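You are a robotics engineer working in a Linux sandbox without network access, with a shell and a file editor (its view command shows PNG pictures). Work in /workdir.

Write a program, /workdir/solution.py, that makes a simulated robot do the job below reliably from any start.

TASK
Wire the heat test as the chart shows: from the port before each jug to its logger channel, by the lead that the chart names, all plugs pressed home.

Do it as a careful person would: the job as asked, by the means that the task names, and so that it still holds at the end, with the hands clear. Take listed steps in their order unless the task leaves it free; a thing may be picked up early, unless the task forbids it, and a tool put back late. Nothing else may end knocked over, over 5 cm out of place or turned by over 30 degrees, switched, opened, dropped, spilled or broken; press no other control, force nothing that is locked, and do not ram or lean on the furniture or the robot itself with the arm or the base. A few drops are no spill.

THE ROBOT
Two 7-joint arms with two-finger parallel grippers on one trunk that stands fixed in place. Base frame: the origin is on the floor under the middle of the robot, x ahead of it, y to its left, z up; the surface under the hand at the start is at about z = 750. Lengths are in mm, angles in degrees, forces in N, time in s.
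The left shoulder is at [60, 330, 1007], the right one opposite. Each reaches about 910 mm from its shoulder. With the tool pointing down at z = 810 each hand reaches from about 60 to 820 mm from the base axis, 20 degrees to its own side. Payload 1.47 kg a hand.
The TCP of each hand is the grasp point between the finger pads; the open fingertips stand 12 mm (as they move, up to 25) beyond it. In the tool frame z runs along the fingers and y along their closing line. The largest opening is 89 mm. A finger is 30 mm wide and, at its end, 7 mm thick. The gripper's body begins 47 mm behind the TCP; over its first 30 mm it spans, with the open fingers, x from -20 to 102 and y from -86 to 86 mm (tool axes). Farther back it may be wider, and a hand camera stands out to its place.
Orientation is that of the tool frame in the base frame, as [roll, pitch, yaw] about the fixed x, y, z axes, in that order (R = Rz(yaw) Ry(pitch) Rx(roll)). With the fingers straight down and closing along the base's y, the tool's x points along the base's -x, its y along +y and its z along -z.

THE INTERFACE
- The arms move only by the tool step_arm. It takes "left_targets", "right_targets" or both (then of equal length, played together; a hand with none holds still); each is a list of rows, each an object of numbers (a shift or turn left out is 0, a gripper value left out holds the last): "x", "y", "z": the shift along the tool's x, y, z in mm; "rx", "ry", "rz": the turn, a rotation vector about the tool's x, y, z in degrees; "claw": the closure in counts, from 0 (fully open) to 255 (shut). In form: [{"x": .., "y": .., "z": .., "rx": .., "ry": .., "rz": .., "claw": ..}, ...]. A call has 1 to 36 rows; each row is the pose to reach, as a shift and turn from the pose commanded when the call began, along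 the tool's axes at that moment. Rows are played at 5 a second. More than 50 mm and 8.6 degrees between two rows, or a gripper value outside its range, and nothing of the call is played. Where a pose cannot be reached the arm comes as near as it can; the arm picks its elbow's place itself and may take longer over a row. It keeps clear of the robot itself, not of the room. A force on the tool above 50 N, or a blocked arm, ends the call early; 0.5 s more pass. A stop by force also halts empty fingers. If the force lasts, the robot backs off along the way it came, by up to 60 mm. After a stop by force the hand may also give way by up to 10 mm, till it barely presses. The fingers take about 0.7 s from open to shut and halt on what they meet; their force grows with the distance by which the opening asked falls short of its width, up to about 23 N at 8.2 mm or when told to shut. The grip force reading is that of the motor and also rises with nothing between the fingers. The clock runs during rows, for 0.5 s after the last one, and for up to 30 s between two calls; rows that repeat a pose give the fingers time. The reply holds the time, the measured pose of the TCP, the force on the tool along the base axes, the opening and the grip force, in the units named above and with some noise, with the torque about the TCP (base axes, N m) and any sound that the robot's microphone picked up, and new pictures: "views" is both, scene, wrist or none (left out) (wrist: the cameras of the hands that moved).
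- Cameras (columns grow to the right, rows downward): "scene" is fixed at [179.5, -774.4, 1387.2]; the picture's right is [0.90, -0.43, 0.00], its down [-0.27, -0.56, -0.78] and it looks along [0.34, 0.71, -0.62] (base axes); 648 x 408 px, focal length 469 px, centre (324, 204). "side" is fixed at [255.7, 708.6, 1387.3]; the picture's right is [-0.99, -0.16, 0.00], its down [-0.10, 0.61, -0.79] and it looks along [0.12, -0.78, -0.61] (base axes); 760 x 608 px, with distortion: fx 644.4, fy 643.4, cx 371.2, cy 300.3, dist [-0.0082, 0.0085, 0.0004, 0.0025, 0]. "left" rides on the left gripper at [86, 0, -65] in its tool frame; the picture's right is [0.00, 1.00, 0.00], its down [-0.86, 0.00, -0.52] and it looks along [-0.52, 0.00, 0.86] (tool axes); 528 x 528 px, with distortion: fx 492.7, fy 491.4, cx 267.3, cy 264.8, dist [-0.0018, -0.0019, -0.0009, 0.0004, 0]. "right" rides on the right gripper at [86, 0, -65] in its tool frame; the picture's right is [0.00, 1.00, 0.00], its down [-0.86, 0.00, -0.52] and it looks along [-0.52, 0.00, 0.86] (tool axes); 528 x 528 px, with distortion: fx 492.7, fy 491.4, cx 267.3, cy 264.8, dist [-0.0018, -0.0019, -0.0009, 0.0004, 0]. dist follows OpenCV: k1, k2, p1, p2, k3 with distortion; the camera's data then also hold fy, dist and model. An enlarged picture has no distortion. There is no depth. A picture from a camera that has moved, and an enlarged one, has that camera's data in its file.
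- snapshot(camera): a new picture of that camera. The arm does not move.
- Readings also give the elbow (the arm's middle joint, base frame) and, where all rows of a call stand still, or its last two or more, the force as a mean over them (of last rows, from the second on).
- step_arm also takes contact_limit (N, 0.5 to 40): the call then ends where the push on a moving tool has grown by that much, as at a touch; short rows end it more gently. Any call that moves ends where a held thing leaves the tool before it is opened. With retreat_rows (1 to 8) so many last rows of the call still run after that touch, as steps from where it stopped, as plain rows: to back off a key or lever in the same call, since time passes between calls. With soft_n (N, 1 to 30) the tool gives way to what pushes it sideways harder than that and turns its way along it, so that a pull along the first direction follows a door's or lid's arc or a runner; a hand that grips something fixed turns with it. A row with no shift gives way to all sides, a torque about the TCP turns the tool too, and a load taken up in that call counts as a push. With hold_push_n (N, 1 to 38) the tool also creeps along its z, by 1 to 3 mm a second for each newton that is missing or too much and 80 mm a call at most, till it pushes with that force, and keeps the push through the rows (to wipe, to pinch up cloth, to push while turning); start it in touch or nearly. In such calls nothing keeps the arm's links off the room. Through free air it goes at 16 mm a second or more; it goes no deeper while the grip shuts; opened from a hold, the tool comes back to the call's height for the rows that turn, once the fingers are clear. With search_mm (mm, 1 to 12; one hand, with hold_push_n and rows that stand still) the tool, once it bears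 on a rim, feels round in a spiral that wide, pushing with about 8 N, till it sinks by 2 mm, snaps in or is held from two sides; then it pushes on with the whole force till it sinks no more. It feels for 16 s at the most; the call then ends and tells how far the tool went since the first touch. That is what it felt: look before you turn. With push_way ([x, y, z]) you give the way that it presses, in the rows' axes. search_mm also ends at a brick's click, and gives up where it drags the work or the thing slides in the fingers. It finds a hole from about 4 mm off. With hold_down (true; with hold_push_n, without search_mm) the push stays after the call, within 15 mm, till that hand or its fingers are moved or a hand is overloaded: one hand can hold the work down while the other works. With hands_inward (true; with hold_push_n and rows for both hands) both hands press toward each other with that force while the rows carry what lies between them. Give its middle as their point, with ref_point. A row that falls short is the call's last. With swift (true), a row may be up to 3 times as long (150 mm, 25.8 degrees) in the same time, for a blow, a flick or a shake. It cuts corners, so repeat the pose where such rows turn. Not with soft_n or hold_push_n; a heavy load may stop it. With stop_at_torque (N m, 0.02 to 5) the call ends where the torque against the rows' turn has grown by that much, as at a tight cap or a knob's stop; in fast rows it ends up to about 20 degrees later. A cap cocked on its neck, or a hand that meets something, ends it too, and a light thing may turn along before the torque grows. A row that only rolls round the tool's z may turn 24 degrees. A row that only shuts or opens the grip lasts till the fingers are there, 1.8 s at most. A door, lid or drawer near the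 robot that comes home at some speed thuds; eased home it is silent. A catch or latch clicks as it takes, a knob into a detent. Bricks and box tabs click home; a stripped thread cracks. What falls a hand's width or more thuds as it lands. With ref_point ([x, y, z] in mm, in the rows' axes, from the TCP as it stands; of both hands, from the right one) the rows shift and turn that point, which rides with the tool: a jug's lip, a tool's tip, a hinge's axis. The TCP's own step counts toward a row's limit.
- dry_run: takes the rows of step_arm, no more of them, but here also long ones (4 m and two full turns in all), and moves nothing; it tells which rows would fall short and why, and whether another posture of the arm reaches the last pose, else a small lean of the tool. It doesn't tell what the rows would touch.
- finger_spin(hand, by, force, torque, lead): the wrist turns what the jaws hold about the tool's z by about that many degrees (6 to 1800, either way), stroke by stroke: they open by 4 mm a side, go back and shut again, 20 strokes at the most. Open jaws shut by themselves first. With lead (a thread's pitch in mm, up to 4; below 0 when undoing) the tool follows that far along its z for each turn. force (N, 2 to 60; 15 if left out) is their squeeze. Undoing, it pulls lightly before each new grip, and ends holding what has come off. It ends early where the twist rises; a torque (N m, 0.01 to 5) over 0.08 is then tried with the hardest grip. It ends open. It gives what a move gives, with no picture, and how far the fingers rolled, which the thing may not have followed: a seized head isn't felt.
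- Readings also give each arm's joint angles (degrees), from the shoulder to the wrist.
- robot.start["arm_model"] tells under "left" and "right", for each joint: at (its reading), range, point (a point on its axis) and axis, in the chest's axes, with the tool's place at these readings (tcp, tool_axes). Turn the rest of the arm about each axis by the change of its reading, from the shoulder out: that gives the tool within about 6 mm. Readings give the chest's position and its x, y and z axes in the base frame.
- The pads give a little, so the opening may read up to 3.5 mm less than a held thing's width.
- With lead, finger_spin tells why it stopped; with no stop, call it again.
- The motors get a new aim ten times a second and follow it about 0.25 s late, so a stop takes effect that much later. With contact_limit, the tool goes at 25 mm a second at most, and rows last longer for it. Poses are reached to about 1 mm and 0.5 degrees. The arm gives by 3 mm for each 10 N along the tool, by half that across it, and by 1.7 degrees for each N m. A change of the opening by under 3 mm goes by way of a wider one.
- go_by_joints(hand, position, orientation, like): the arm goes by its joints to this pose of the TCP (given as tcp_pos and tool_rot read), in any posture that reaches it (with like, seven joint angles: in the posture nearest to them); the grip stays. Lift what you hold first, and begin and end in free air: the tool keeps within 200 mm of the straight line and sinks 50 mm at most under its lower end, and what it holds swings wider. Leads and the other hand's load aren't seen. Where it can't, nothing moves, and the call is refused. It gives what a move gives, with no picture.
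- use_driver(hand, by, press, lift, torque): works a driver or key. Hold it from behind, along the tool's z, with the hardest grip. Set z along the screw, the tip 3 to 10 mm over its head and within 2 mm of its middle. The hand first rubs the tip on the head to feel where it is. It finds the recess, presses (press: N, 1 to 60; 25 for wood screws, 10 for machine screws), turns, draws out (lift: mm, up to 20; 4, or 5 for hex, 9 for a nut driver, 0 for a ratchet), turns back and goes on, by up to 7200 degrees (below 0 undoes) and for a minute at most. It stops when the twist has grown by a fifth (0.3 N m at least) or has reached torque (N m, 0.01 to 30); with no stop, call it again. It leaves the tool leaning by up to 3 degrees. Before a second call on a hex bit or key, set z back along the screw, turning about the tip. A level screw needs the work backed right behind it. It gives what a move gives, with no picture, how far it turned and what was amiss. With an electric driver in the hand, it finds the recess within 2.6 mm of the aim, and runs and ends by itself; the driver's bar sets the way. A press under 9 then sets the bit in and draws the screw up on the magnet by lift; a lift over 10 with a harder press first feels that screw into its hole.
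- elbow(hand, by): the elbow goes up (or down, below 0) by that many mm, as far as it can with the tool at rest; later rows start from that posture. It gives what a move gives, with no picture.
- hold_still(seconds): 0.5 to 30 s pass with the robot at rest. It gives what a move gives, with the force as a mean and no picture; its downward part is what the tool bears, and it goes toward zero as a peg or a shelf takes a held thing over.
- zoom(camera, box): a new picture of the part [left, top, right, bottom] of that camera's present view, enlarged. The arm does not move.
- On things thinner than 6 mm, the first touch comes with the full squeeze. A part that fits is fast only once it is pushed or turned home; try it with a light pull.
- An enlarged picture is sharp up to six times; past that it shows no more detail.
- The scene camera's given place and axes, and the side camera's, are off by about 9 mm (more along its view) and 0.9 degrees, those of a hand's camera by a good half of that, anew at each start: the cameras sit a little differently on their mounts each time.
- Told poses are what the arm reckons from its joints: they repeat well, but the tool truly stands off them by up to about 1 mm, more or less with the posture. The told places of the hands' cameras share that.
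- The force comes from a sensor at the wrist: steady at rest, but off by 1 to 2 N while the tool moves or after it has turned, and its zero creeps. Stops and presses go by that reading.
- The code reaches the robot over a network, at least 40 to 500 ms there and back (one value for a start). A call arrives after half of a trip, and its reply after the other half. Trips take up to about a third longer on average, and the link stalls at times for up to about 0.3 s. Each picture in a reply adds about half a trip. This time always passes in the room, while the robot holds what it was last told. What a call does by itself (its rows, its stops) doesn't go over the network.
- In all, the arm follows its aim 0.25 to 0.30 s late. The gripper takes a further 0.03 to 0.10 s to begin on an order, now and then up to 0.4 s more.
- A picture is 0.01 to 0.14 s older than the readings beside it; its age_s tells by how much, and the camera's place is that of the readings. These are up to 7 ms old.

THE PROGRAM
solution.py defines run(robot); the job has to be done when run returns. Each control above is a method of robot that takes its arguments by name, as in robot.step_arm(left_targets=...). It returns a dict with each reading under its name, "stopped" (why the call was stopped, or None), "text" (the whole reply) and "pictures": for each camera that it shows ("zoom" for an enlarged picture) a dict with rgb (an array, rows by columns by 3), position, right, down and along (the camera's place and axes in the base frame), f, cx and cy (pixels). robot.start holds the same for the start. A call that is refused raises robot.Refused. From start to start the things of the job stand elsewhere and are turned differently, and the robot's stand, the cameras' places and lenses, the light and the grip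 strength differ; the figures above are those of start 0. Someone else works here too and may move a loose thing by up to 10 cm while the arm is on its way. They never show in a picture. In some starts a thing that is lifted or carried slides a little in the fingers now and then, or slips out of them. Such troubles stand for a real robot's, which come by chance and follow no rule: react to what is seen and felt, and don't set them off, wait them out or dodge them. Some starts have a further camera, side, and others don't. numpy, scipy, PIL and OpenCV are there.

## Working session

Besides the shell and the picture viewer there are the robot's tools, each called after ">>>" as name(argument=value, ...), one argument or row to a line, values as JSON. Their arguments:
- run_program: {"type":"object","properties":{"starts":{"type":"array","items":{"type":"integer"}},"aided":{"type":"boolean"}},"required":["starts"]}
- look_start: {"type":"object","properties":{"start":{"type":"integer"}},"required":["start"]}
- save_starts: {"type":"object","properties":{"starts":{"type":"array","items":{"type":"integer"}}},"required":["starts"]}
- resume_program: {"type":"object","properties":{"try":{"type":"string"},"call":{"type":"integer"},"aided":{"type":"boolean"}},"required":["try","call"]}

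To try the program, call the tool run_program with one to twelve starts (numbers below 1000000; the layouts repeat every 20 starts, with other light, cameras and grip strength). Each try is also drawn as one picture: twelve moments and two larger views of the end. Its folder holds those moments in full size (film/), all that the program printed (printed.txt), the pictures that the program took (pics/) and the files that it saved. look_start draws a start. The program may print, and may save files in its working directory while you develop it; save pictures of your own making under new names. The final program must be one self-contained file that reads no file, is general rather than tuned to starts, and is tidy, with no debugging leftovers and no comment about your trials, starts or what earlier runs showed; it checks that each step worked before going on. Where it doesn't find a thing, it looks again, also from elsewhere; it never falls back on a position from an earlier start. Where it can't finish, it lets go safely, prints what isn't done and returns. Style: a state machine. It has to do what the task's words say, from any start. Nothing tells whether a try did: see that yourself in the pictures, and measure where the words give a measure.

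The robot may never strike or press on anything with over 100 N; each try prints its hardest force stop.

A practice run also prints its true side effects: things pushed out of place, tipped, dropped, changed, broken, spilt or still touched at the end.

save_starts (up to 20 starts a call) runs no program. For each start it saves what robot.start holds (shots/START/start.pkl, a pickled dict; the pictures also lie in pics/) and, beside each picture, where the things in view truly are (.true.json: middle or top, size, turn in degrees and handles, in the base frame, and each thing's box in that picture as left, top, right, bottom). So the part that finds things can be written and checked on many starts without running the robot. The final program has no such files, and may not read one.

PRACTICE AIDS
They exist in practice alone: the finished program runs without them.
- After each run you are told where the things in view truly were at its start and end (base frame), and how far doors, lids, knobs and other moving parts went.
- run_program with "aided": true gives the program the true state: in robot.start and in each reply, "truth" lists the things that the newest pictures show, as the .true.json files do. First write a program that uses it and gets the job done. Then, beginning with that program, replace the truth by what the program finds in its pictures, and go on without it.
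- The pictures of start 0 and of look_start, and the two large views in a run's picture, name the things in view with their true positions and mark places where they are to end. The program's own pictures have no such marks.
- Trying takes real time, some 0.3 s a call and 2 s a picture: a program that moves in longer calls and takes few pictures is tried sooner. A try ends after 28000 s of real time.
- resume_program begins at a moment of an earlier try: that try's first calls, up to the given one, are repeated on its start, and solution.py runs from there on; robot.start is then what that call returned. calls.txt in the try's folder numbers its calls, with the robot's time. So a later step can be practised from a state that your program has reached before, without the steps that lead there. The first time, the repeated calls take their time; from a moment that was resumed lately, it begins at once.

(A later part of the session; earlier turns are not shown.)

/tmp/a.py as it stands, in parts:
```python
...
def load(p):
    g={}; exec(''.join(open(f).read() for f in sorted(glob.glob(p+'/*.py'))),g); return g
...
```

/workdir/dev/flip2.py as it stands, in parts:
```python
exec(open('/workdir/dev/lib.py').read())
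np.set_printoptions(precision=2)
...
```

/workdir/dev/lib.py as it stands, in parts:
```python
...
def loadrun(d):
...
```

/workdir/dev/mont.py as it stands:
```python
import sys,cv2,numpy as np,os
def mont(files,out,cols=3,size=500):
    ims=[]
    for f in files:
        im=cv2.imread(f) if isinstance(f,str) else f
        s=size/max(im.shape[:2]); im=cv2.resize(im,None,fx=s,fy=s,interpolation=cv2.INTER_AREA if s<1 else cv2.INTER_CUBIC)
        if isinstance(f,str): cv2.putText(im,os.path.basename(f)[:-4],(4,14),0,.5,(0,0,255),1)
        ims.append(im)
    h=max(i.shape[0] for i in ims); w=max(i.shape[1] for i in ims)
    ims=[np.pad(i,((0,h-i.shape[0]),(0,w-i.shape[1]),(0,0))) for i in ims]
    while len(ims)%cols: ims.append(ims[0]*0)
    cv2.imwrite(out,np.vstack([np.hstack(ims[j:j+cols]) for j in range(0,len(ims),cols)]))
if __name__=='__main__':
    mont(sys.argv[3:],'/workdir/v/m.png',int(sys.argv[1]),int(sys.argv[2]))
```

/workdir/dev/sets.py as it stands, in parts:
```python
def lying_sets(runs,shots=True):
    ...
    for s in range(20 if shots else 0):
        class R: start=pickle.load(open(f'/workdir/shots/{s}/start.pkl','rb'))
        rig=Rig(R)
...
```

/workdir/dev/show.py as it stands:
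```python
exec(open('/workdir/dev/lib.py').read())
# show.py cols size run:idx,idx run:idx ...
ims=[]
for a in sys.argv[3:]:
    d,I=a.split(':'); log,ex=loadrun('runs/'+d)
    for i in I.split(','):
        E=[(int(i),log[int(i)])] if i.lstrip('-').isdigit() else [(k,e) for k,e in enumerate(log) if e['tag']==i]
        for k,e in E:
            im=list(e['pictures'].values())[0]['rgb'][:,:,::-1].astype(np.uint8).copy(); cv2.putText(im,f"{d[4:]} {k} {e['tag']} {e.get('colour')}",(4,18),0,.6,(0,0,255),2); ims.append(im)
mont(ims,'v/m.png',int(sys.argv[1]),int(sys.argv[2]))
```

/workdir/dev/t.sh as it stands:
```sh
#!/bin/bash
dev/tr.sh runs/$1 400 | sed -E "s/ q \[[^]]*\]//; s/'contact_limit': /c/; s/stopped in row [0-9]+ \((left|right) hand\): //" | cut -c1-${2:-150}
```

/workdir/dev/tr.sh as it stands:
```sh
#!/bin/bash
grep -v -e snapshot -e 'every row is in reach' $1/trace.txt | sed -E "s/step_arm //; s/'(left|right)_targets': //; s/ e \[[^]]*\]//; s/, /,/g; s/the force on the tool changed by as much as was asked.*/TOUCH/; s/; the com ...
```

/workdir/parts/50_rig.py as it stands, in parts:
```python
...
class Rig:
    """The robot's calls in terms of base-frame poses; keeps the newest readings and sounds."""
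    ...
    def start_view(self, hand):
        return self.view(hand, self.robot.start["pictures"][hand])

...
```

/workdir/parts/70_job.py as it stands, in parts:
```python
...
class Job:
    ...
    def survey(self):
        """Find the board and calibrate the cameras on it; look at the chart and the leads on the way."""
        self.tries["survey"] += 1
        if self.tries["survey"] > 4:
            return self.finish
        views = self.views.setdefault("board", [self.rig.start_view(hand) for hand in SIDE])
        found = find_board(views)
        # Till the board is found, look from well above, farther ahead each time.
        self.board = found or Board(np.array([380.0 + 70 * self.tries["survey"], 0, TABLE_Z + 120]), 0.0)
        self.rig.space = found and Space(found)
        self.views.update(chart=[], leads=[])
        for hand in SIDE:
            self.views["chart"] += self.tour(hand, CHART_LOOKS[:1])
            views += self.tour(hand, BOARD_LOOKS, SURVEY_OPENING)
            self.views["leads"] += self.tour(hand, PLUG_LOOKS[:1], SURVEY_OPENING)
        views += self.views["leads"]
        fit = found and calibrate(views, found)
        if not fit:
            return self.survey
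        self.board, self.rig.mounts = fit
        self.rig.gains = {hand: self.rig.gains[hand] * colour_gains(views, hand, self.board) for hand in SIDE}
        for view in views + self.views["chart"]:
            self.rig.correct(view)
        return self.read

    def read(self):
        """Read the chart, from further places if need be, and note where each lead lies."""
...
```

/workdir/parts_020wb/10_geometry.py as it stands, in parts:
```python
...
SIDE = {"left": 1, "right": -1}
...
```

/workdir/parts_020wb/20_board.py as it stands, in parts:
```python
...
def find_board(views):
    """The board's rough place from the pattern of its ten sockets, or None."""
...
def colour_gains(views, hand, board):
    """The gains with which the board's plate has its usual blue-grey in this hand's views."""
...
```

```bash
cd /workdir; sed -i 's/self.rig.space = found and Space(found)/self.rig.space = Space(self.board)/' parts/70_job.py; cat > dev/starts.py <<'EOF'
exec(open('/workdir/dev/lib.py').read())
np.set_printoptions(precision=2)
ims=[]
for s in map(int,sys.argv[1:]):
    try: st=pickle.load(open(f'shots/{s}/start.pkl','rb'))
    except OSError: continue
    class R: start=st
    rig=Rig(R); V=[rig.start_view(h) for h in SIDE]; b=find_board(V)
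    o=[]
    for v in V:
        g=v.rgb.mean(2); noise=np.median(abs(cv2.Laplacian(g,-1))); sharp=np.percentile(abs(cv2.Laplacian(g,-1)),99.5)/np.percentile(abs(cv2.Laplacian(cv2.GaussianBlur(g,(0,0),2),-1)),99.5)
        o.append('%s m%3d n%.1f sh%.0f f%d'%(b and colour_gains(V,v.hand,b)[::2],g.mean(),noise,sharp,v.focal[0]))
        im=v.rgb[:,:,::-1].astype(np.uint8).copy(); cv2.putText(im,f'{s}{v.hand[0]}',(4,50),0,2,(0,0,255),4); ims.append(im)
    print(s,b and (b.origin[:2].astype(int).tolist(),int(b.yaw)),*o)
mont(ims,'v/m.png',8,200)
EOF
python dev/starts.py $(seq 40 60)
```

```text
40 ([473, -70], 0) [1.   0.95] m 94 n2.7 sh7 f492 [1.   0.99] m108 n2.0 sh9 f492
41 ([614, 30], -1) [0.95 1.02] m124 n2.0 sh4 f492 [1.01 0.98] m110 n3.0 sh5 f492
42 ([518, -18], 0) [0.99 1.04] m 98 n4.0 sh12 f492 [0.96 1.03] m102 n2.3 sh5 f492
44 ([569, -21], 0) [1.05 1.  ] m110 n3.3 sh7 f492 [1.08 0.97] m119 n2.0 sh6 f492
45 ([475, -19], 1) [0.96 1.01] m115 n3.7 sh5 f492 [0.94 1.04] m112 n3.0 sh11 f492
46 ([515, -75], 0) [0.96 1.04] m 94 n1.3 sh4 f492 [1.01 1.02] m107 n3.0 sh5 f492
47 ([463, 83], 0) [1.01 0.99] m103 n2.0 sh4 f492 [1.04 0.97] m119 n3.0 sh7 f492
48 ([478, -22], 0) [0.99 1.07] m 95 n5.0 sh11 f492 [0.98 1.08] m127 n2.7 sh7 f492
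49 ([470, 23], -1) [0.96 1.1 ] m 84 n3.3 sh7 f492 [1.03 1.  ] m102 n2.7 sh9 f492
50 ([623, -78], -1) [1. 1.] m 96 n5.3 sh5 f492 [1.02 1.  ] m126 n2.7 sh9 f492
51 ([618, -17], 0) [1.05 0.94] m115 n3.0 sh7 f492 [0.96 1.01] m121 n2.0 sh6 f492
52 ([524, 73], 0) [0.97 1.08] m 79 n2.3 sh8 f492 [1.02 1.05] m113 n4.0 sh9 f492
53 ([570, 33], 0) [1.01 1.02] m 93 n2.7 sh8 f492 [1.04 1.02] m104 n2.0 sh4 f492
54 ([616, -21], 0) [1.09 0.96] m 81 n3.3 sh5 f492 [1.05 0.96] m112 n2.7 sh10 f492
55 ([520, 82], 1) [1.01 1.  ] m 77 n2.3 sh6 f492 [1.07 0.95] m 98 n4.7 sh4 f492
56 ([619, -17], -2) [1.08 0.92] m 94 n5.3 sh5 f492 [1.13 0.9 ] m102 n4.0 sh3 f492
57 None None m 99 n4.3 sh10 f492 None m110 n2.3 sh6 f492
58 ([570, -68], 0) [1.02 0.97] m 94 n2.7 sh6 f492 [0.96 1.02] m114 n4.3 sh6 f492
59 ([570, -26], 1) [1.   1.02] m101 n4.3 sh6 f492 [0.92 1.04] m108 n3.3 sh4 f492
60 ([470, -70], 1) [1.07 0.95] m105 n2.3 sh6 f492 [1.03 1.  ] m117 n2.7 sh6 f492
```

View /workdir/v/m.png

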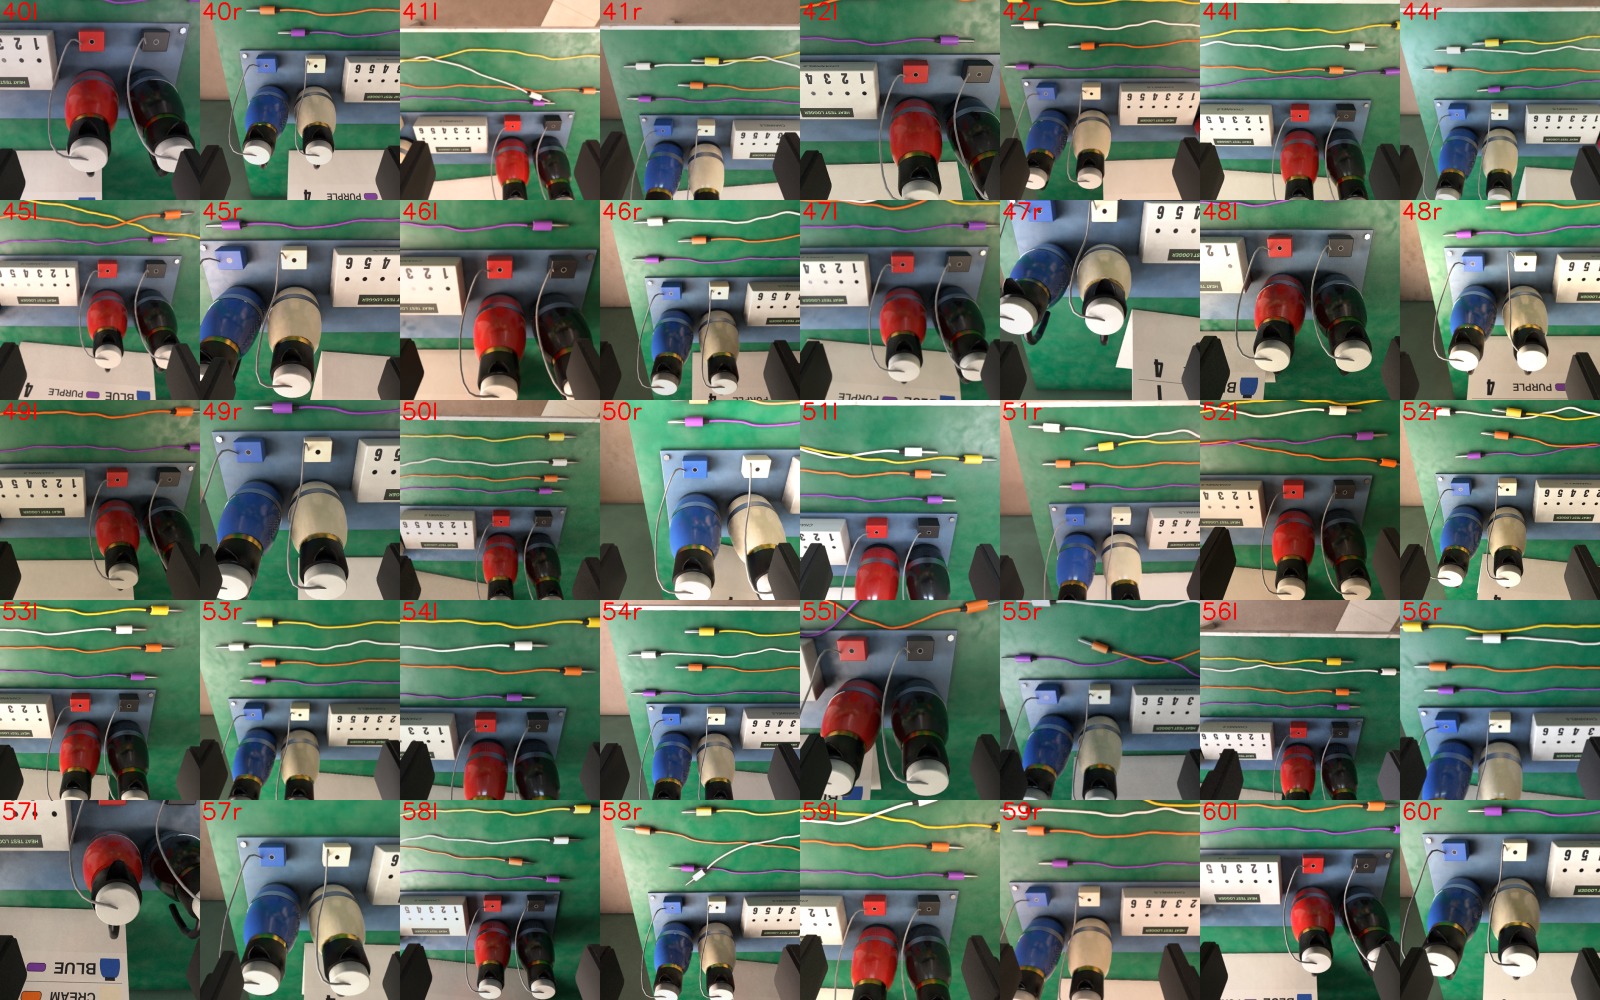

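```bash
cd /workdir; cat parts/*.py dev/tap.py > solution.py
```

```text
(no output)
```

>>> run_program(
  starts=[57,41,45,47,48,49,52,55,56,58],
  aided=true,
)

```text
start 57: the program ran to its end; ended at 755 s after 430 calls; force stops 0; side effects: none; picture: runs/023_start57/film.png
truly, at the start (base frame, mm): yellow lead middle [254.0, -48.0, 753.0]; yellow plug middle [241.0, 237.0, 757.0], turned 3.0 degrees; yellow plug middle [262.0, -332.0, 757.0], turned -178.0 degrees; white lead middle [288.0, -165.0, 753.0]; white plug middle [289.0, 120.0, 757.0], turned 0.0 degrees; white plug middle [283.0, -450.0, 757.0], turned 179.0 degrees; orange lead middle [339.0, -1.0, 753.0]; orange plug middle [344.0, 284.0, 757.0], turned -1.0 degrees; orange plug middle [329.0, -286.0, 757.0], turned 178.0 degrees; purple lead middle [353.0, -162.0, 753.0]; purple plug middle [372.0, 122.0, 757.0], turned -4.0 degrees; purple plug middle [329.0, -446.0, 757.0], turned 175.0 degrees; wiring chart middle [781.0, -130.0, 926.0], turned -92.0 degrees
truly, at the end (base frame, mm): yellow lead middle [438.0, 13.0, 817.0]; yellow plug middle [439.0, 155.0, 793.0], turned -23.0 degrees; yellow plug middle [467.0, -75.0, 809.0], turned -172.0 degrees; white lead middle [428.0, -89.0, 813.0]; white plug middle [439.0, 45.0, 793.0], turned -22.0 degrees; white plug middle [467.0, -165.0, 809.0], turned -175.0 degrees; orange lead middle [432.0, -146.0, 816.0]; orange plug middle [467.0, -45.0, 809.0], turned -5.0 degrees; orange plug middle [439.0, -285.0, 793.0], turned -155.0 degrees; purple lead middle [508.0, -246.0, 817.0]; purple plug middle [467.0, -135.0, 809.0], turned -4.0 degrees; purple plug middle [439.0, -395.0, 793.0], turned 151.0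 degrees; grey spacer middle [520.0, 690.0, 772.0], turned -90.0 degrees; brass guide bush middle [540.0, 560.0, 763.0], turned -90.0 degrees; grey spacer middle [595.0, 690.0, 772.0], turned -90.0 degrees; brass guide bush middle [600.0, 560.0, 763.0], turned -90.0 degrees
survey survey read choose 
purple OK; purple OK; orange OK; orange OK; white OK; white OK; yellow OK; yellow OK inspect finish | t 755.3 calls 430 pics 70 {'rip': 4, 'snap': 8} -0.8/1.08 -0.4/1.21 -0.0/1.15 -0.5/1.20 -0.2/0.87 -0.6/0.96 0.2/1.22 0.0/0.86

start 41: the program ran to its end; ended at 1084 s after 565 calls; force stops 0; side effects: none; picture: runs/023_start41/film.png
truly, at the start (base frame, mm): yellow lead middle [405.0, 148.0, 753.0]; yellow plug middle [407.0, 432.0, 757.0], turned 178.0 degrees; yellow plug middle [416.0, -135.0, 758.0], turned -5.0 degrees; white lead middle [438.0, -5.0, 754.0]; white plug middle [515.0, 263.0, 757.0], turned 157.0 degrees; white plug middle [429.0, -286.0, 757.0], turned 1.0 degrees; orange lead middle [489.0, 116.0, 753.0]; orange plug middle [497.0, 401.0, 757.0], turned -2.0 degrees; orange plug middle [476.0, -169.0, 757.0], turned 177.0 degrees; purple lead middle [523.0, -10.0, 753.0]; purple plug middle [533.0, 274.0, 757.0], turned 177.0 degrees; purple plug middle [513.0, -295.0, 757.0], turned -2.0 degrees
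truly, at the end (base frame, mm): yellow lead middle [570.0, 147.0, 807.0]; yellow plug middle [589.0, 305.0, 793.0], turned -23.0 degrees; yellow plug middle [617.0, 75.0, 809.0], turned -145.0 degrees; white lead middle [554.0, 56.0, 800.0]; white plug middle [589.0, 195.0, 793.0], turned -44.0 degrees; white plug middle [617.0, -15.0, 809.0], turned -145.0 degrees; orange lead middle [566.0, 20.0, 802.0]; orange plug middle [617.0, 105.0, 809.0], turned -6.0 degrees; orange plug middle [589.0, -135.0, 793.0], turned 151.0 degrees; purple lead middle [656.0, -103.0, 814.0]; purple plug middle [617.0, 15.0, 809.0], turned -42.0 degrees; purple plug middle [589.0, -245.0, 793.0], turned 167.0 degrees
survey survey read choose 
purple OK; purple close_in plan aim pinch lift lay_down choose 
purple close_in plan aim pinch lift lay_down choose 
purple OK; orange OK; orange OK; white close_in plan aim pinch lift lay_down choose 
white OK; white OK; yellow OK; yellow close_in plan aim pinch lift carry align enter align enter align enter back_off lay_down choose 
yellow OK inspect finish | t 1084.0 calls 565 pics 88 {'rip': 3, 'snap': 8} -0.9/1.05 -0.1/1.10 -1.0/1.11 0.4/1.01 0.1/0.88 -1.0/0.91 0.3/1.18 0.1/1.14

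start 45: the program ran to its end; ended at 736 s after 413 calls; force stops 0; side effects: none; picture: runs/023_start45/film.png
truly, at the start (base frame, mm): yellow lead middle [322.0, 109.0, 753.0]; yellow plug middle [381.0, 387.0, 757.0], turned -11.0 degrees; yellow plug middle [259.0, -169.0, 757.0], turned 172.0 degrees; white lead middle [285.0, -11.0, 753.0]; white plug middle [271.0, 272.0, 757.0], turned 3.0 degrees; white plug middle [291.0, -293.0, 757.0], turned 175.0 degrees; orange lead middle [336.0, 7.0, 753.0]; orange plug middle [324.0, 289.0, 757.0], turned 5.0 degrees; orange plug middle [331.0, -278.0, 757.0], turned 180.0 degrees; purple lead middle [384.0, -15.0, 753.0]; purple plug middle [375.0, 270.0, 757.0], turned 2.0 degrees; purple plug middle [388.0, -300.0, 757.0], turned -179.0 degrees
truly, at the end (base frame, mm): yellow lead middle [508.0, 106.0, 820.0]; yellow plug middle [439.0, 255.0, 793.0], turned -24.0 degrees; yellow plug middle [467.0, 25.0, 809.0], turned -176.0 degrees; white lead middle [433.0, -6.0, 823.0]; white plug middle [439.0, 145.0, 793.0], turned -24.0 degrees; white plug middle [467.0, -65.0, 809.0], turned -175.0 degrees; orange lead middle [487.0, -31.0, 846.0]; orange plug middle [467.0, 55.0, 809.0], turned 12.0 degrees; orange plug middle [439.0, -185.0, 793.0], turned 148.0 degrees; purple lead middle [457.0, -150.0, 814.0]; purple plug middle [467.0, -35.0, 809.0], turned -24.0 degrees; purple plug middle [439.0, -295.0, 793.0], turned -157.0 degrees; brass guide bush middle [540.0, 660.0, 763.0], turned -90.0 degrees; grey spacer middle [520.0, 790.0, 772.0], turned -90.0 degrees; brass guide bush middle [600.0, 660.0, 763.0], turned -90.0 degrees; grey spacer middle [595.0, 790.0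, 772.0], turned -90.0 degrees
survey read choose 
purple OK; purple OK; orange OK; orange OK; yellow OK; yellow OK; white OK; white close_in plan aim pinch lift carry align enter press release verify regrip release verify regrip press release verify withdraw choose inspect finish | t 735.8 calls 413 pics 62 {'rip': 4, 'snap': 8} 0.2/1.14 0.4/1.12 0.2/1.19 0.5/1.14 1.1/1.16 0.6/1.13 -0.1/0.99 4.4/1.01 4.4/0.98 0.7/0.96

start 47: the program ran to its end; ended at 890 s after 475 calls; force stops 0; side effects: none; picture: runs/023_start47/film.png
truly, at the start (base frame, mm): yellow lead middle [310.0, 211.0, 753.0]; yellow plug middle [347.0, 493.0, 757.0], turned -9.0 degrees; yellow plug middle [259.0, -70.0, 757.0], turned 172.0 degrees; white lead middle [311.0, 53.0, 754.0]; white plug middle [290.0, 333.0, 757.0], turned 15.0 degrees; white plug middle [297.0, -231.0, 757.0], turned -180.0 degrees; orange lead middle [332.0, 88.0, 753.0]; orange plug middle [302.0, 367.0, 758.0], turned -150.0 degrees; orange plug middle [332.0, -197.0, 757.0], turned 0.0 degrees; purple lead middle [378.0, 111.0, 753.0]; purple plug middle [373.0, 396.0, 757.0], turned 1.0 degrees; purple plug middle [377.0, -174.0, 757.0], turned 180.0 degrees
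truly, at the end (base frame, mm): yellow lead middle [404.0, 200.0, 796.0]; yellow plug middle [439.0, 355.0, 793.0], turned -23.0 degrees; yellow plug middle [467.0, 125.0, 809.0], turned -138.0 degrees; white lead middle [432.0, 107.0, 814.0]; white plug middle [439.0, 245.0, 793.0], turned -22.0 degrees; white plug middle [467.0, 35.0, 809.0], turned -174.0 degrees; orange lead middle [480.0, 45.0, 853.0]; orange plug middle [467.0, 155.0, 809.0], turned -1.0 degrees; orange plug middle [439.0, -85.0, 793.0], turned 167.0 degrees; purple lead middle [506.0, -55.0, 816.0]; purple plug middle [467.0, 65.0, 809.0], turned -23.0 degrees; purple plug middle [439.0, -195.0, 793.0], turned 137.0 degrees; brass guide bush middle [540.0, 760.0, 763.0], turned -90.0 degrees; brass guide bush middle [600.0, 760.0, 763.0], turned -90.0 degrees; grey spacer middle [520.0, 890.0, 772.0], turned -90.0 degrees; black thumb nut middle [660.0, 765.0, 757.0], turned -90.0 degrees
survey read choose 
purple close_in plan aim pinch drag back_off choose 
purple OK; purple close_in plan aim pinch lift lay_down choose 
purple close_in plan aim pinch lift lay_down choose 
purple OK; orange OK; orange close_in plan aim pinch lift lay_down choose 
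orange OK; yellow OK; yellow OK; white OK; white OK inspect finish | t 890.3 calls 475 pics 72 {'rip': 4, 'snap': 8} -1.2/1.11 -0.3/1.10 -0.2/1.19 -0.9/1.13 0.8/0.98 -0.6/1.13 0.5/0.74 -0.1/1.00

start 48: the program ran to its end; ended at 1017 s after 578 calls; force stops 0; side effects: none; picture: runs/023_start48/film.png
truly, at the start (base frame, mm): yellow lead middle [249.0, 58.0, 753.0]; yellow plug middle [236.0, 342.0, 757.0], turned 4.0 degrees; yellow plug middle [262.0, -227.0, 758.0], turned -10.0 degrees; white lead middle [258.0, -46.0, 754.0]; white plug middle [271.0, 238.0, 757.0], turned -2.0 degrees; white plug middle [240.0, -330.0, 757.0], turned 176.0 degrees; orange lead middle [323.0, 53.0, 753.0]; orange plug middle [307.0, 338.0, 757.0], turned 3.0 degrees; orange plug middle [334.0, -231.0, 757.0], turned -178.0 degrees; purple lead middle [374.0, -37.0, 753.0]; purple plug middle [357.0, 247.0, 757.0], turned 3.0 degrees; purple plug middle [386.0, -322.0, 757.0], turned -178.0 degrees
truly, at the end (base frame, mm): yellow lead middle [432.0, 80.0, 817.0]; yellow plug middle [439.0, 255.0, 793.0], turned -5.0 degrees; yellow plug middle [467.0, 25.0, 809.0], turned -176.0 degrees; white lead middle [407.0, 27.0, 803.0]; white plug middle [439.0, 145.0, 793.0], turned -22.0 degrees; white plug middle [467.0, -65.0, 813.0], turned -180.0 degrees; orange lead middle [484.0, -31.0, 850.0]; orange plug middle [467.0, 55.0, 809.0], turned -3.0 degrees; orange plug middle [439.0, -185.0, 793.0], turned 150.0 degrees; purple lead middle [463.0, -150.0, 818.0]; purple plug middle [467.0, -35.0, 809.0], turned -8.0 degrees; purple plug middle [439.0, -295.0, 793.0], turned -156.0 degrees; brass guide bush middle [540.0, 660.0, 763.0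], turned -90.0 degrees; grey spacer middle [520.0, 790.0, 772.0], turned -90.0 degrees; brass guide bush middle [600.0, 660.0, 763.0], turned -90.0 degrees; grey spacer middle [595.0, 790.0, 772.0], turned -90.0 degrees
Not done: the white lead is not home in channel 5.
survey read choose 
purple OK; purple OK; orange OK; orange OK; white OK; white close_in plan aim pinch lift carry align enter press release verify regrip press release verify regrip press release verify regrip press release verify regrip press release verify regrip press release verify regrip press release verify regrip press release verify regrip press release verify withdraw choose 
yellow OK; yellow OK inspect finish | t 1017.2 calls 578 pics 68 {'rip': 3, 'snap': 8} 0.6/1.14 -0.4/1.24 -0.3/1.24 -0.4/1.23 -0.4/0.91 3.4/0.96 2.9/1.00 3.6/0.95 3.4/0.93 3.4/0.95 2.9/0.92 2.6/0.96 2.9/0.88 3.2/0.89 0.4/1.24 0.0/1.18

start 49: the program ran to its end; ended at 839 s after 410 calls; force stops 0; side effects: none; picture: runs/023_start49/film.png
truly, at the start (base frame, mm): yellow lead middle [242.0, 76.0, 753.0]; yellow plug middle [240.0, 361.0, 757.0], turned 0.0 degrees; yellow plug middle [239.0, -209.0, 757.0], turned 179.0 degrees; white lead middle [272.0, -23.0, 753.0]; white plug middle [276.0, 262.0, 757.0], turned -1.0 degrees; white plug middle [263.0, -308.0, 757.0], turned 178.0 degrees; orange lead middle [316.0, 43.0, 753.0]; orange plug middle [311.0, 328.0, 757.0], turned 1.0 degrees; orange plug middle [316.0, -242.0, 757.0], turned 180.0 degrees; purple lead middle [381.0, 85.0, 753.0]; purple plug middle [380.0, 370.0, 757.0], turned 0.0 degrees; purple plug middle [378.0, -200.0, 757.0], turned 179.0 degrees
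truly, at the end (base frame, mm): yellow lead middle [435.0, 163.0, 821.0]; yellow plug middle [439.0, 305.0, 793.0], turned -25.0 degrees; yellow plug middle [467.0, 75.0, 809.0], turned -174.0 degrees; white lead middle [434.0, 60.0, 816.0]; white plug middle [439.0, 195.0, 793.0], turned -23.0 degrees; white plug middle [467.0, -15.0, 809.0], turned -177.0 degrees; orange lead middle [487.0, 16.0, 849.0]; orange plug middle [467.0, 105.0, 809.0], turned -5.0 degrees; orange plug middle [439.0, -135.0, 793.0], turned 148.0 degrees; purple lead middle [461.0, -99.0, 820.0]; purple plug middle [467.0, 15.0, 809.0], turned -16.0 degrees; purple plug middle [439.0, -245.0, 793.0], turned -158.0 degrees; brass guide bush middle [540.0, 710.0, 763.0], turned -90.0 degrees; brass guide bush middle [600.0, 710.0, 763.0], turned -90.0 degrees; black thumb nut middle [660.0, 715.0, 757.0], turned -90.0 degrees
survey read choose 
purple close_in plan aim pinch lift lay_down choose 
purple OK; purple OK; orange OK; orange OK; white OK; white OK; yellow OK; yellow OK inspect finish | t 839.0 calls 410 pics 63 {'rip': 3, 'snap': 8} 0.1/1.11 0.2/1.14 -0.4/1.16 -0.4/1.16 -0.4/0.94 0.6/0.81 0.6/1.21 0.4/1.11

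start 52: the program ran to its end; ended at 824 s after 447 calls; force stops 0; side effects: none; picture: runs/023_start52/film.png
truly, at the start (base frame, mm): yellow lead middle [323.0, 199.0, 753.0]; yellow plug middle [314.0, 483.0, 757.0], turned -179.0 degrees; yellow plug middle [326.0, -85.0, 758.0], turned -15.0 degrees; white lead middle [332.0, 55.0, 753.0]; white plug middle [333.0, 338.0, 757.0], turned 0.0 degrees; white plug middle [325.0, -229.0, 757.0], turned 177.0 degrees; orange lead middle [405.0, 172.0, 754.0]; orange plug middle [435.0, 456.0, 757.0], turned -8.0 degrees; orange plug middle [371.0, -110.0, 757.0], turned 174.0 degrees; purple lead middle [398.0, 112.0, 753.0]; purple plug middle [378.0, 396.0, 757.0], turned 3.0 degrees; purple plug middle [418.0, -171.0, 757.0], turned -177.0 degrees
truly, at the end (base frame, mm): yellow lead middle [505.0, 203.0, 842.0]; yellow plug middle [489.0, 355.0, 793.0], turned -77.0 degrees; yellow plug middle [517.0, 125.0, 809.0], turned -119.0 degrees; white lead middle [464.0, 96.0, 805.0]; white plug middle [489.0, 245.0, 793.0], turned -22.0 degrees; white plug middle [517.0, 35.0, 810.0], turned -158.0 degrees; orange lead middle [497.0, 31.0, 812.0]; orange plug middle [517.0, 155.0, 809.0], turned 14.0 degrees; orange plug middle [489.0, -85.0, 793.0], turned 132.0 degrees; purple lead middle [496.0, -28.0, 816.0]; purple plug middle [517.0, 65.0, 809.0], turned -77.0 degrees; purple plug middle [489.0, -195.0, 793.0], turned -102.0 degrees; brass guide bush middle [590.0, 760.0, 763.0], turned -90.0 degrees; brass guide bush middle [650.0, 760.0, 763.0], turned -90.0 degrees; grey spacer middle [570.0, 890.0, 772.0], turned -90.0 degrees
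survey survey read choose 
orange OK; orange OK; purple close_in plan aim pinch lift lay_down choose 
purple OK; purple OK; white OK; white OK; yellow OK; yellow OK inspect finish | t 824.0 calls 447 pics 73 {'rip': 3, 'snap': 8} -0.1/1.21 -0.4/1.19 -0.4/1.12 -0.6/1.07 -0.4/0.74 0.9/0.89 0.4/1.19 0.4/1.13

start 55: the program ran to its end; ended at 627 s after 386 calls; force stops 0; side effects: none; picture: runs/023_start55/film.png
truly, at the start (base frame, mm): yellow lead middle [287.0, 77.0, 753.0]; yellow plug middle [291.0, 362.0, 757.0], turned -1.0 degrees; yellow plug middle [278.0, -208.0, 757.0], turned 178.0 degrees; white lead middle [325.0, 91.0, 753.0]; white plug middle [331.0, 376.0, 757.0], turned -1.0 degrees; white plug middle [315.0, -194.0, 757.0], turned 178.0 degrees; orange lead middle [427.0, 179.0, 753.0]; orange plug middle [425.0, 453.0, 757.0], turned -169.0 degrees; orange plug middle [391.0, -93.0, 758.0], turned -31.0 degrees; purple lead middle [434.0, 32.0, 756.0]; purple plug middle [395.0, 286.0, 757.0], turned 35.0 degrees; purple plug middle [416.0, -246.0, 757.0], turned 179.0 degrees; wiring chart middle [805.0, 53.0, 926.0], turned -89.0 degrees
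truly, at the end (base frame, mm): yellow lead middle [489.0, 214.0, 817.0]; yellow plug middle [489.0, 355.0, 793.0], turned -23.0 degrees; yellow plug middle [517.0, 125.0, 810.0], turned -176.0 degrees; white lead middle [481.0, 109.0, 816.0]; white plug middle [489.0, 245.0, 793.0], turned -23.0 degrees; white plug middle [517.0, 35.0, 809.0], turned 169.0 degrees; orange lead middle [521.0, 66.0, 825.0]; orange plug middle [517.0, 155.0, 809.0], turned -7.0 degrees; orange plug middle [489.0, -85.0, 793.0], turned 165.0 degrees; purple lead middle [558.0, -45.0, 821.0]; purple plug middle [517.0, 65.0, 809.0], turned 8.0 degrees; purple plug middle [489.0, -195.0, 793.0], turned 149.0 degrees; brass guide bush middle [590.0, 760.0, 763.0], turned -90.0 degrees; brass guide bush middle [650.0, 760.0, 763.0], turned -90.0 degrees; grey spacer middle [570.0, 890.0, 772.0], turned -90.0 degrees
survey read choose 
orange OK; orange OK; purple OK; purple OK; white OK; white OK; yellow OK; yellow OK inspect finish | t 626.8 calls 386 pics 60 {'rip': 3, 'snap': 8} 0.1/1.14 -0.9/1.13 -0.1/1.07 -0.3/1.15 0.2/0.80 0.1/0.88 0.7/1.20 0.6/1.10

start 56: the program ran to its end; ended at 688 s after 390 calls; force stops 0; side effects: none; picture: runs/023_start56/film.png
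truly, at the start (base frame, mm): yellow lead middle [405.0, -52.0, 753.0]; yellow plug middle [404.0, 233.0, 757.0], turned 0.0 degrees; yellow plug middle [401.0, -337.0, 757.0], turned 179.0 degrees; white lead middle [426.0, 77.0, 753.0]; white plug middle [427.0, 362.0, 757.0], turned 0.0 degrees; white plug middle [420.0, -208.0, 757.0], turned 179.0 degrees; orange lead middle [479.0, -23.0, 753.0]; orange plug middle [482.0, 262.0, 757.0], turned -1.0 degrees; orange plug middle [471.0, -308.0, 757.0], turned 178.0 degrees; purple lead middle [525.0, -16.0, 753.0]; purple plug middle [525.0, 269.0, 757.0], turned 0.0 degrees; purple plug middle [521.0, -301.0, 757.0], turned 179.0 degrees
truly, at the end (base frame, mm): yellow lead middle [586.0, 113.0, 819.0]; yellow plug middle [589.0, 255.0, 793.0], turned -26.0 degrees; yellow plug middle [617.0, 25.0, 809.0], turned -176.0 degrees; white lead middle [579.0, 18.0, 816.0]; white plug middle [589.0, 145.0, 793.0], turned -23.0 degrees; white plug middle [617.0, -65.0, 809.0], turned -174.0 degrees; orange lead middle [640.0, -58.0, 852.0]; orange plug middle [617.0, 55.0, 809.0], turned -5.0 degrees; orange plug middle [589.0, -185.0, 793.0], turned 149.0 degrees; purple lead middle [658.0, -149.0, 816.0]; purple plug middle [617.0, -35.0, 809.0], turned -5.0 degrees; purple plug middle [589.0, -295.0, 793.0], turned 149.0 degrees; grey spacer middle [670.0, 790.0, 772.0], turned -90.0 degrees
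survey read choose 
purple OK; purple OK; orange OK; orange OK; white OK; white OK; yellow OK; yellow OK inspect finish | t 688.1 calls 390 pics 60 {'rip': 3, 'snap': 8} -0.7/1.03 0.2/1.13 -0.6/1.10 0.5/1.13 0.4/0.66 0.6/0.94 -0.5/1.13 1.1/1.08

start 58: the program ran to its end; ended at 865 s after 472 calls; force stops 0; side effects: none; picture: runs/023_start58/film.png
truly, at the start (base frame, mm): yellow lead middle [327.0, 9.0, 753.0]; yellow plug middle [321.0, 293.0, 757.0], turned 1.0 degrees; yellow plug middle [327.0, -276.0, 757.0], turned -180.0 degrees; white lead middle [392.0, -23.0, 754.0]; white plug middle [384.0, 260.0, 757.0], turned 180.0 degrees; white plug middle [471.0, -285.0, 758.0], turned 33.0 degrees; orange lead middle [401.0, -122.0, 753.0]; orange plug middle [434.0, 161.0, 757.0], turned -7.0 degrees; orange plug middle [361.0, -404.0, 757.0], turned 172.0 degrees; purple lead middle [465.0, -30.0, 753.0]; purple plug middle [479.0, 255.0, 757.0], turned -3.0 degrees; purple plug middle [447.0, -314.0, 757.0], turned 176.0 degrees
truly, at the end (base frame, mm): yellow lead middle [535.0, 57.0, 820.0]; yellow plug middle [539.0, 205.0, 793.0], turned -23.0 degrees; yellow plug middle [567.0, -25.0, 809.0], turned -175.0 degrees; white lead middle [542.0, -53.0, 833.0]; white plug middle [539.0, 95.0, 793.0], turned 48.0 degrees; white plug middle [567.0, -115.0, 809.0], turned 95.0 degrees; orange lead middle [552.0, -141.0, 813.0]; orange plug middle [567.0, 5.0, 809.0], turned -23.0 degrees; orange plug middle [539.0, -235.0, 793.0], turned 148.0 degrees; purple lead middle [559.0, -201.0, 806.0]; purple plug middle [567.0, -85.0, 809.0], turned -23.0 degrees; purple plug middle [539.0, -345.0, 793.0], turned 148.0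 degrees; brass guide bush middle [640.0, 610.0, 763.0], turned -90.0 degrees; grey spacer middle [695.0, 740.0, 772.0], turned -90.0 degrees; brass guide bush middle [700.0, 610.0, 763.0], turned -90.0 degrees
survey read choose 
purple close_in plan aim pinch lift lay_down choose 
purple OK; purple OK; orange OK; orange OK; white OK; white close_in plan aim pinch drag back_off choose 
white close_in plan aim pinch lift lay_down choose 
white OK; yellow OK; yellow OK inspect finish | t 864.5 calls 472 pics 74 {'rip': 3, 'snap': 8} -0.9/0.91 -0.9/0.97 -0.1/1.16 0.0/1.20 -0.6/0.80 0.2/0.85 -0.2/1.19 0.3/1.13
```

```bash
cd /workdir; python - <<'EOF'
exec(open('/workdir/dev/lib.py').read())
log,ex=loadrun('runs/023_start48')
print([(i,e['tag'][:3]) for i,e in enumerate(log) if e['colour']=='white'])
EOF
python dev/show.py 4 400 023_start48:40,43,44,45,46,47,48,49,50,51,52,53; dev/t.sh 023_start48 150 | awk '/== regrip/{f=1} f' | grep -A3 "== regrip" | grep -v "^--" | cut -c1-130
```

```text
[(34, 'fin'), (35, 'clo'), (36, 'aim'), (37, 'ali'), (38, 'ali'), (39, 'ver'), (40, 'fin'), (41, 'clo'), (42, 'aim'), (43, 'ali'), (44, 'ali'), (45, 'ver'), (46, 'ver'), (47, 'ver'), (48, 'ver'), (49, 'ver'), (50, 'ver'), (51, 'ver'), (52, 'ver'), (53, 'ver')]
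== regrip white right 4 
293 right {22,c12} t 528.4 [438.5,-69.5,849.5] [-179.7,45.0,-174.4] F [-0.2,0.0,-1.5] w 18.7 
294 right {4,c12} t 530.0 [446.0,-67.8,841.7] [-179.7,45.0,-174.5] F [-0.4,0.1,0.6] w 18.7 
295 right {1} t 531.1 [446.0,-67.7,841.3] [-179.7,45.1,-174.4] F [0.2,1.1,1.7] w 15.0 
== regrip white right 4 
317 right {21,c12} t 567.1 [446.3,-67.4,841.1] [180.0,45.2,-174.8] F [-0.1,-0.2,0.7] w 18.4 
318 right {1} t 568.3 [446.2,-67.4,840.8] [180.0,45.3,-174.8] F [0.5,-0.5,2.3] w 15.0 
== press white right 4 
== regrip white right 4 
340 right {22,c12} t 604.7 [444.1,-76.4,845.3] [179.8,45.2,-156.0] F [0.2,-0.4,1.2] w 19.0 
341 right {2,c12} t 605.9 [448.6,-74.3,841.7] [-179.9,44.7,-155.8] F [-0.2,0.3,0.6] w 19.0 
342 right {1} t 607.0 [448.5,-74.1,841.3] [-180.0,44.8,-155.8] F [0.2,0.3,2.2] w 15.0 
== regrip white right 4 
364 right {21,c12} t 643.3 [447.8,-74.8,841.5] [-179.6,44.9,-155.2] F [0.4,-0.3,0.1] w 19.0 
365 right {1} t 644.4 [447.5,-74.4,841.6] [-179.6,44.9,-155.7] F [-0.5,0.4,0.1] w 15.0 
== press white right 4 
== regrip white right 4 
387 right {22,c12} t 680.9 [448.4,-90.5,852.2] [-179.9,44.9,-127.8] F [0.6,-0.6,2.0] w 19.0 
388 right {5,c12} t 682.6 [453.7,-82.0,840.9] [-179.9,44.9,-127.7] F [-0.1,-0.4,-0.2] w 19.0 
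389 right {1} t 683.8 [453.6,-82.0,841.0] [-179.9,44.9,-127.7] F [-0.4,0.0,-0.6] w 15.0 
== regrip white right 4 
411 right {21,c12} t 719.9 [454.7,-82.9,840.4] [179.7,44.8,-128.0] F [-0.2,-0.2,-0.1] w 18.7 
412 right {1} t 721.1 [454.4,-82.5,840.5] [179.7,44.8,-128.0] F [-1.0,1.7,0.3] w 15.0 
== press white right 4 
== regrip white right 4 
434 right {22,c12} t 757.3 [422.1,-59.4,869.0] [179.8,45.0,170.4] F [-1.1,0.8,-4.7] w 19.0 
435 right {13,c12} t 761.4 [446.4,-62.8,839.4] [-179.7,44.7,170.3] F [-0.3,-0.1,1.4] w 18.7 
436 right {1} t 762.6 [446.3,-62.4,839.3] [179.9,44.9,170.2] F [0.7,2.5,0.6] w 15.0 
== regrip white right 4 
458 right {20,c12} t 799.5 [446.9,-62.1,841.1] [-180.0,44.9,170.1] F [-0.9,-0.3,2.0] w 18.4 
459 right {1} t 800.7 [446.7,-61.8,841.1] [179.9,44.9,170.0] F [-0.5,0.5,0.9] w 15.0 
== press white right 4 
```

View /workdir/v/m.png

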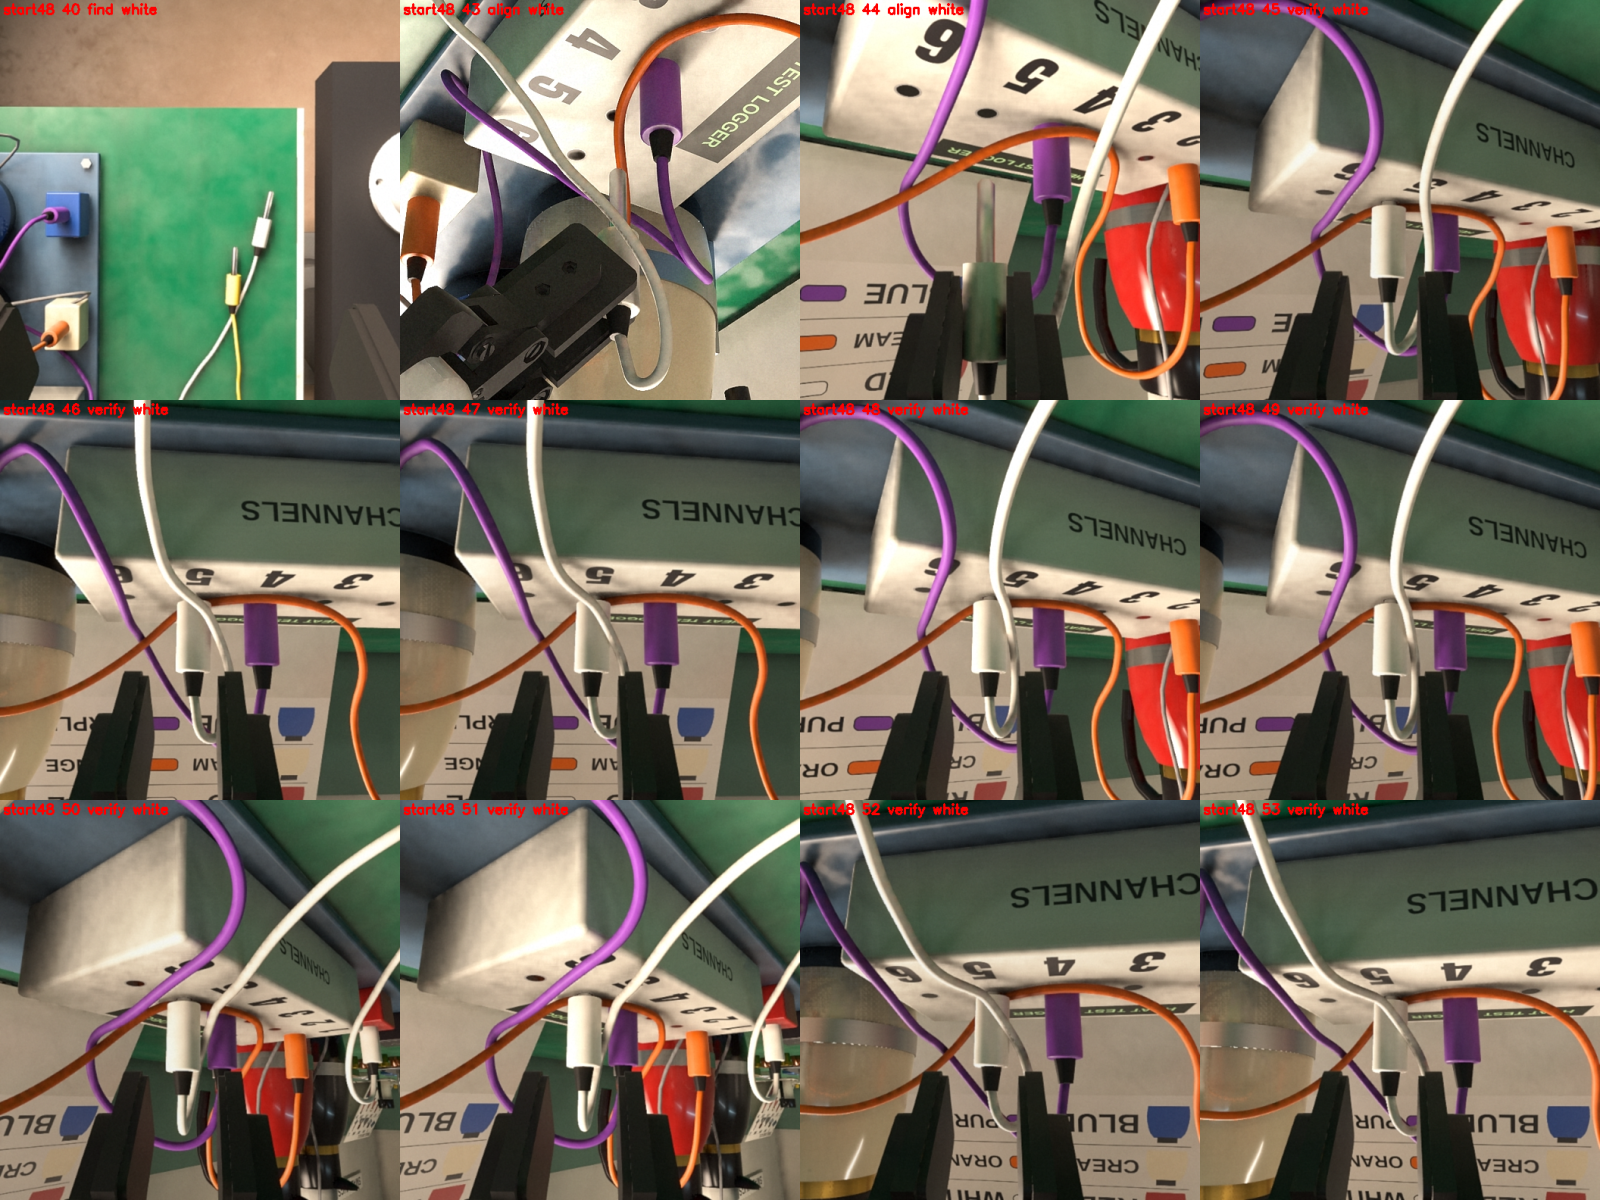

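```bash
cd /workdir; cat dev/mkres.py; grep -n -B6 -A26 -m1 "== regrip" runs/023_start48/trace.txt | cut -c1-170 | sed -E "s/ q \[.*//"; sed -n '288,295p' runs/023_start48/calls.txt | cut -c1-150
```

```text
# mkres.py run xfile : builds a resume solution
import sys,pickle,base64,glob,zlib
log,ex=pickle.load(open('runs/'+sys.argv[1]+'/log.pkl','rb'))
st={k:v for k,v in ex['start'].items() if k not in('truth',)}
st['pictures']={h:{k:v for k,v in st['pictures'][h].items() if k!='rgb'}|{'rgb':__import__('numpy').zeros((528,528,3),'uint8')} for h in('left','right')}
blob=base64.b64encode(zlib.compress(pickle.dumps(dict(start=st,board=ex['board'],mounts=ex['mounts']))))
src=''.join(open(f).read() for f in sorted(glob.glob('parts/*.py'))+['dev/tap.py'])
src+=f"\nimport base64,zlib\nOLD=_pickle.loads(zlib.decompress(base64.b64decode({blob!r})))\n"+open(sys.argv[2]).read()
open('solution.py','w').write(src)
497-== release white right 4 
498-289 step_arm right {'right_targets': 1} t 520.8 [448.6, -76.9, 837.1] [-179.5, 47.5, -147.5] F [-0.3, -0.2, -0.5] w 20.7
499-290 step_arm right {'right_targets': 4} t 522.4 [420.7, -93.8, 865.8] [179.9, 44.5, -147.6] F [-0.1, 0.8, -0.3] w 20.7
500-== verify white right 4 
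501-291 snapshot right {} taken pic 45
502-     fit white [ -0.1 -46.7  57.3] head 90 tilt 0.0 s 0.96 moved [-0.4 -0.1  0.4] err [ 0.  -1.4 -0.1] tilt 1
503:== regrip white right 4 
504-292 dry_run right {'right_targets': 3} every row is in reach pic 46
505-293 step_arm right {'right_targets': 22, 'contact_limit': 12} t 528.4 [438.5, -69.5, 849.5] [-179.7, 45.0, -174.4] F [-0.2, 0.0, -1.5] w 18.7
506-294 step_arm right {'right_targets': 4, 'contact_limit': 12} t 530.0 [446.0, -67.8, 841.7] [-179.7, 45.0, -174.5] F [-0.4, 0.1, 0.6] w 18.7
507-295 step_arm right {'right_targets': 1} t 531.1 [446.0, -67.7, 841.3] [-179.7, 45.1, -174.4] F [0.2, 1.1, 1.7] w 15.0
508-== press white right 4 
509-296 step_arm right {'right_targets': 4} t 532.7 [446.0, -67.6, 841.2] [-179.7, 45.4, -174.5] F [-1.2, 0.4, 9.4] w 15.0
510-297 step_arm right {'right_targets': 4} t 534.3 [446.2, -67.3, 839.4] [-180.0, 45.8, -174.9] F [-3.3, -1.2, 16.8] w 15.0
511-298 step_arm right {'right_targets': 4} t 535.9 [446.2, -67.4, 839.2] [179.9, 46.1, -175.0] F [-2.3, -0.1, 20.6] w 15.0
512-299 step_arm right {'right_targets': 4} t 537.4 [446.6, -67.6, 837.6] [179.9, 46.1, -175.0] F [-2.1, 0.2, 21.5] w 15.0
513-300 step_arm right {'right_targets': 4} t 539.0 [446.0, -67.4, 836.0] [179.8, 46.3, -175.1] F [-0.8, 0.7, 22.2] w 15.0
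514-301 step_arm right {'right_targets': 4} t 540.6 [446.1, -67.2, 835.5] [179.9, 46.3, -175.1] F [-1.8, -0.3, 23.7] w 15.0
515-302 step_arm right {'right_targets': 4} t 542.2 [445.8, -67.5, 835.5] [179.8, 46.4, -175.1] F [-0.5, 0.8, 23.8] w 15.0
516-303 step_arm right {'right_targets': 4} t 543.7 [446.0, -67.4, 834.7] [179.8, 46.5, -175.2] F [-0.6, 0.3, 25.3] w 15.0
517-304 step_arm right {'right_targets': 4} t 545.3 [445.8, -67.3, 834.3] [179.7, 46.5, -175.2] F [-1.3, 0.5, 25.3] w 15.0
518-305 step_arm right {'right_targets': 4} t 546.8 [445.8, -67.1, 834.2] [179.9, 46.5, -175.1] F [-2.3, -0.3, 26.7] w 15.0
519-306 step_arm right {'right_targets': 4} t 548.4 [445.7, -67.2, 834.2] [179.7, 46.6, -175.2] F [-1.2, 0.3, 26.1] w 15.0
520-307 step_arm right {'right_targets': 4} t 550.0 [445.6, -67.0, 834.0] [179.7, 46.6, -175.3] F [-1.5, 0.5, 28.4] w 15.0
521-308 step_arm right {'right_targets': 4} t 551.5 [445.5, -67.0, 834.0] [179.8, 46.7, -175.2] F [0.0, 0.1, 25.5] w 15.0
522-309 step_arm right {'right_targets': 4} t 553.1 [445.4, -66.9, 833.9] [179.8, 46.7, -175.3] F [0.0, -0.3, 27.9] w 15.0
523-310 step_arm right {'right_targets': 4} t 554.6 [445.4, -66.9, 833.9] [179.8, 46.7, -175.3] F [-0.3, -0.5, 27.9] w 15.0
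524-311 step_arm right {'right_targets': 4} t 556.2 [445.4, -66.9, 833.9] [179.8, 46.7, -175.3] F [0.2, -0.3, 28.3] w 15.0
525-312 step_arm right {'right_targets': 4} t 557.8 [445.6, -67.0, 834.0] [179.9, 46.2, -175.0] F [1.3, 0.4, 17.5] w 15.0
526-== release white right 4 
527-313 step_arm right {'right_targets': 1} t 559.8 [445.5, -67.1, 836.2] [179.9, 46.3, -174.9] F [-0.6, -0.4, 0.9] w 20.4
528-314 step_arm right {'right_targets': 4} t 561.3 [412.9, -71.7, 868.7] [-179.9, 43.6, -174.7] F [-0.1, 0.3, -0.2] w 20.4
529-== verify white right 4 
288 518.7 s step_arm
289 520.8 s step_arm
290 522.4 s step_arm
291 522.6 s snapshot
292 523.2 s dry_run
293 528.4 s step_arm
294 530.0 s step_arm
295 531.1 s step_arm
```

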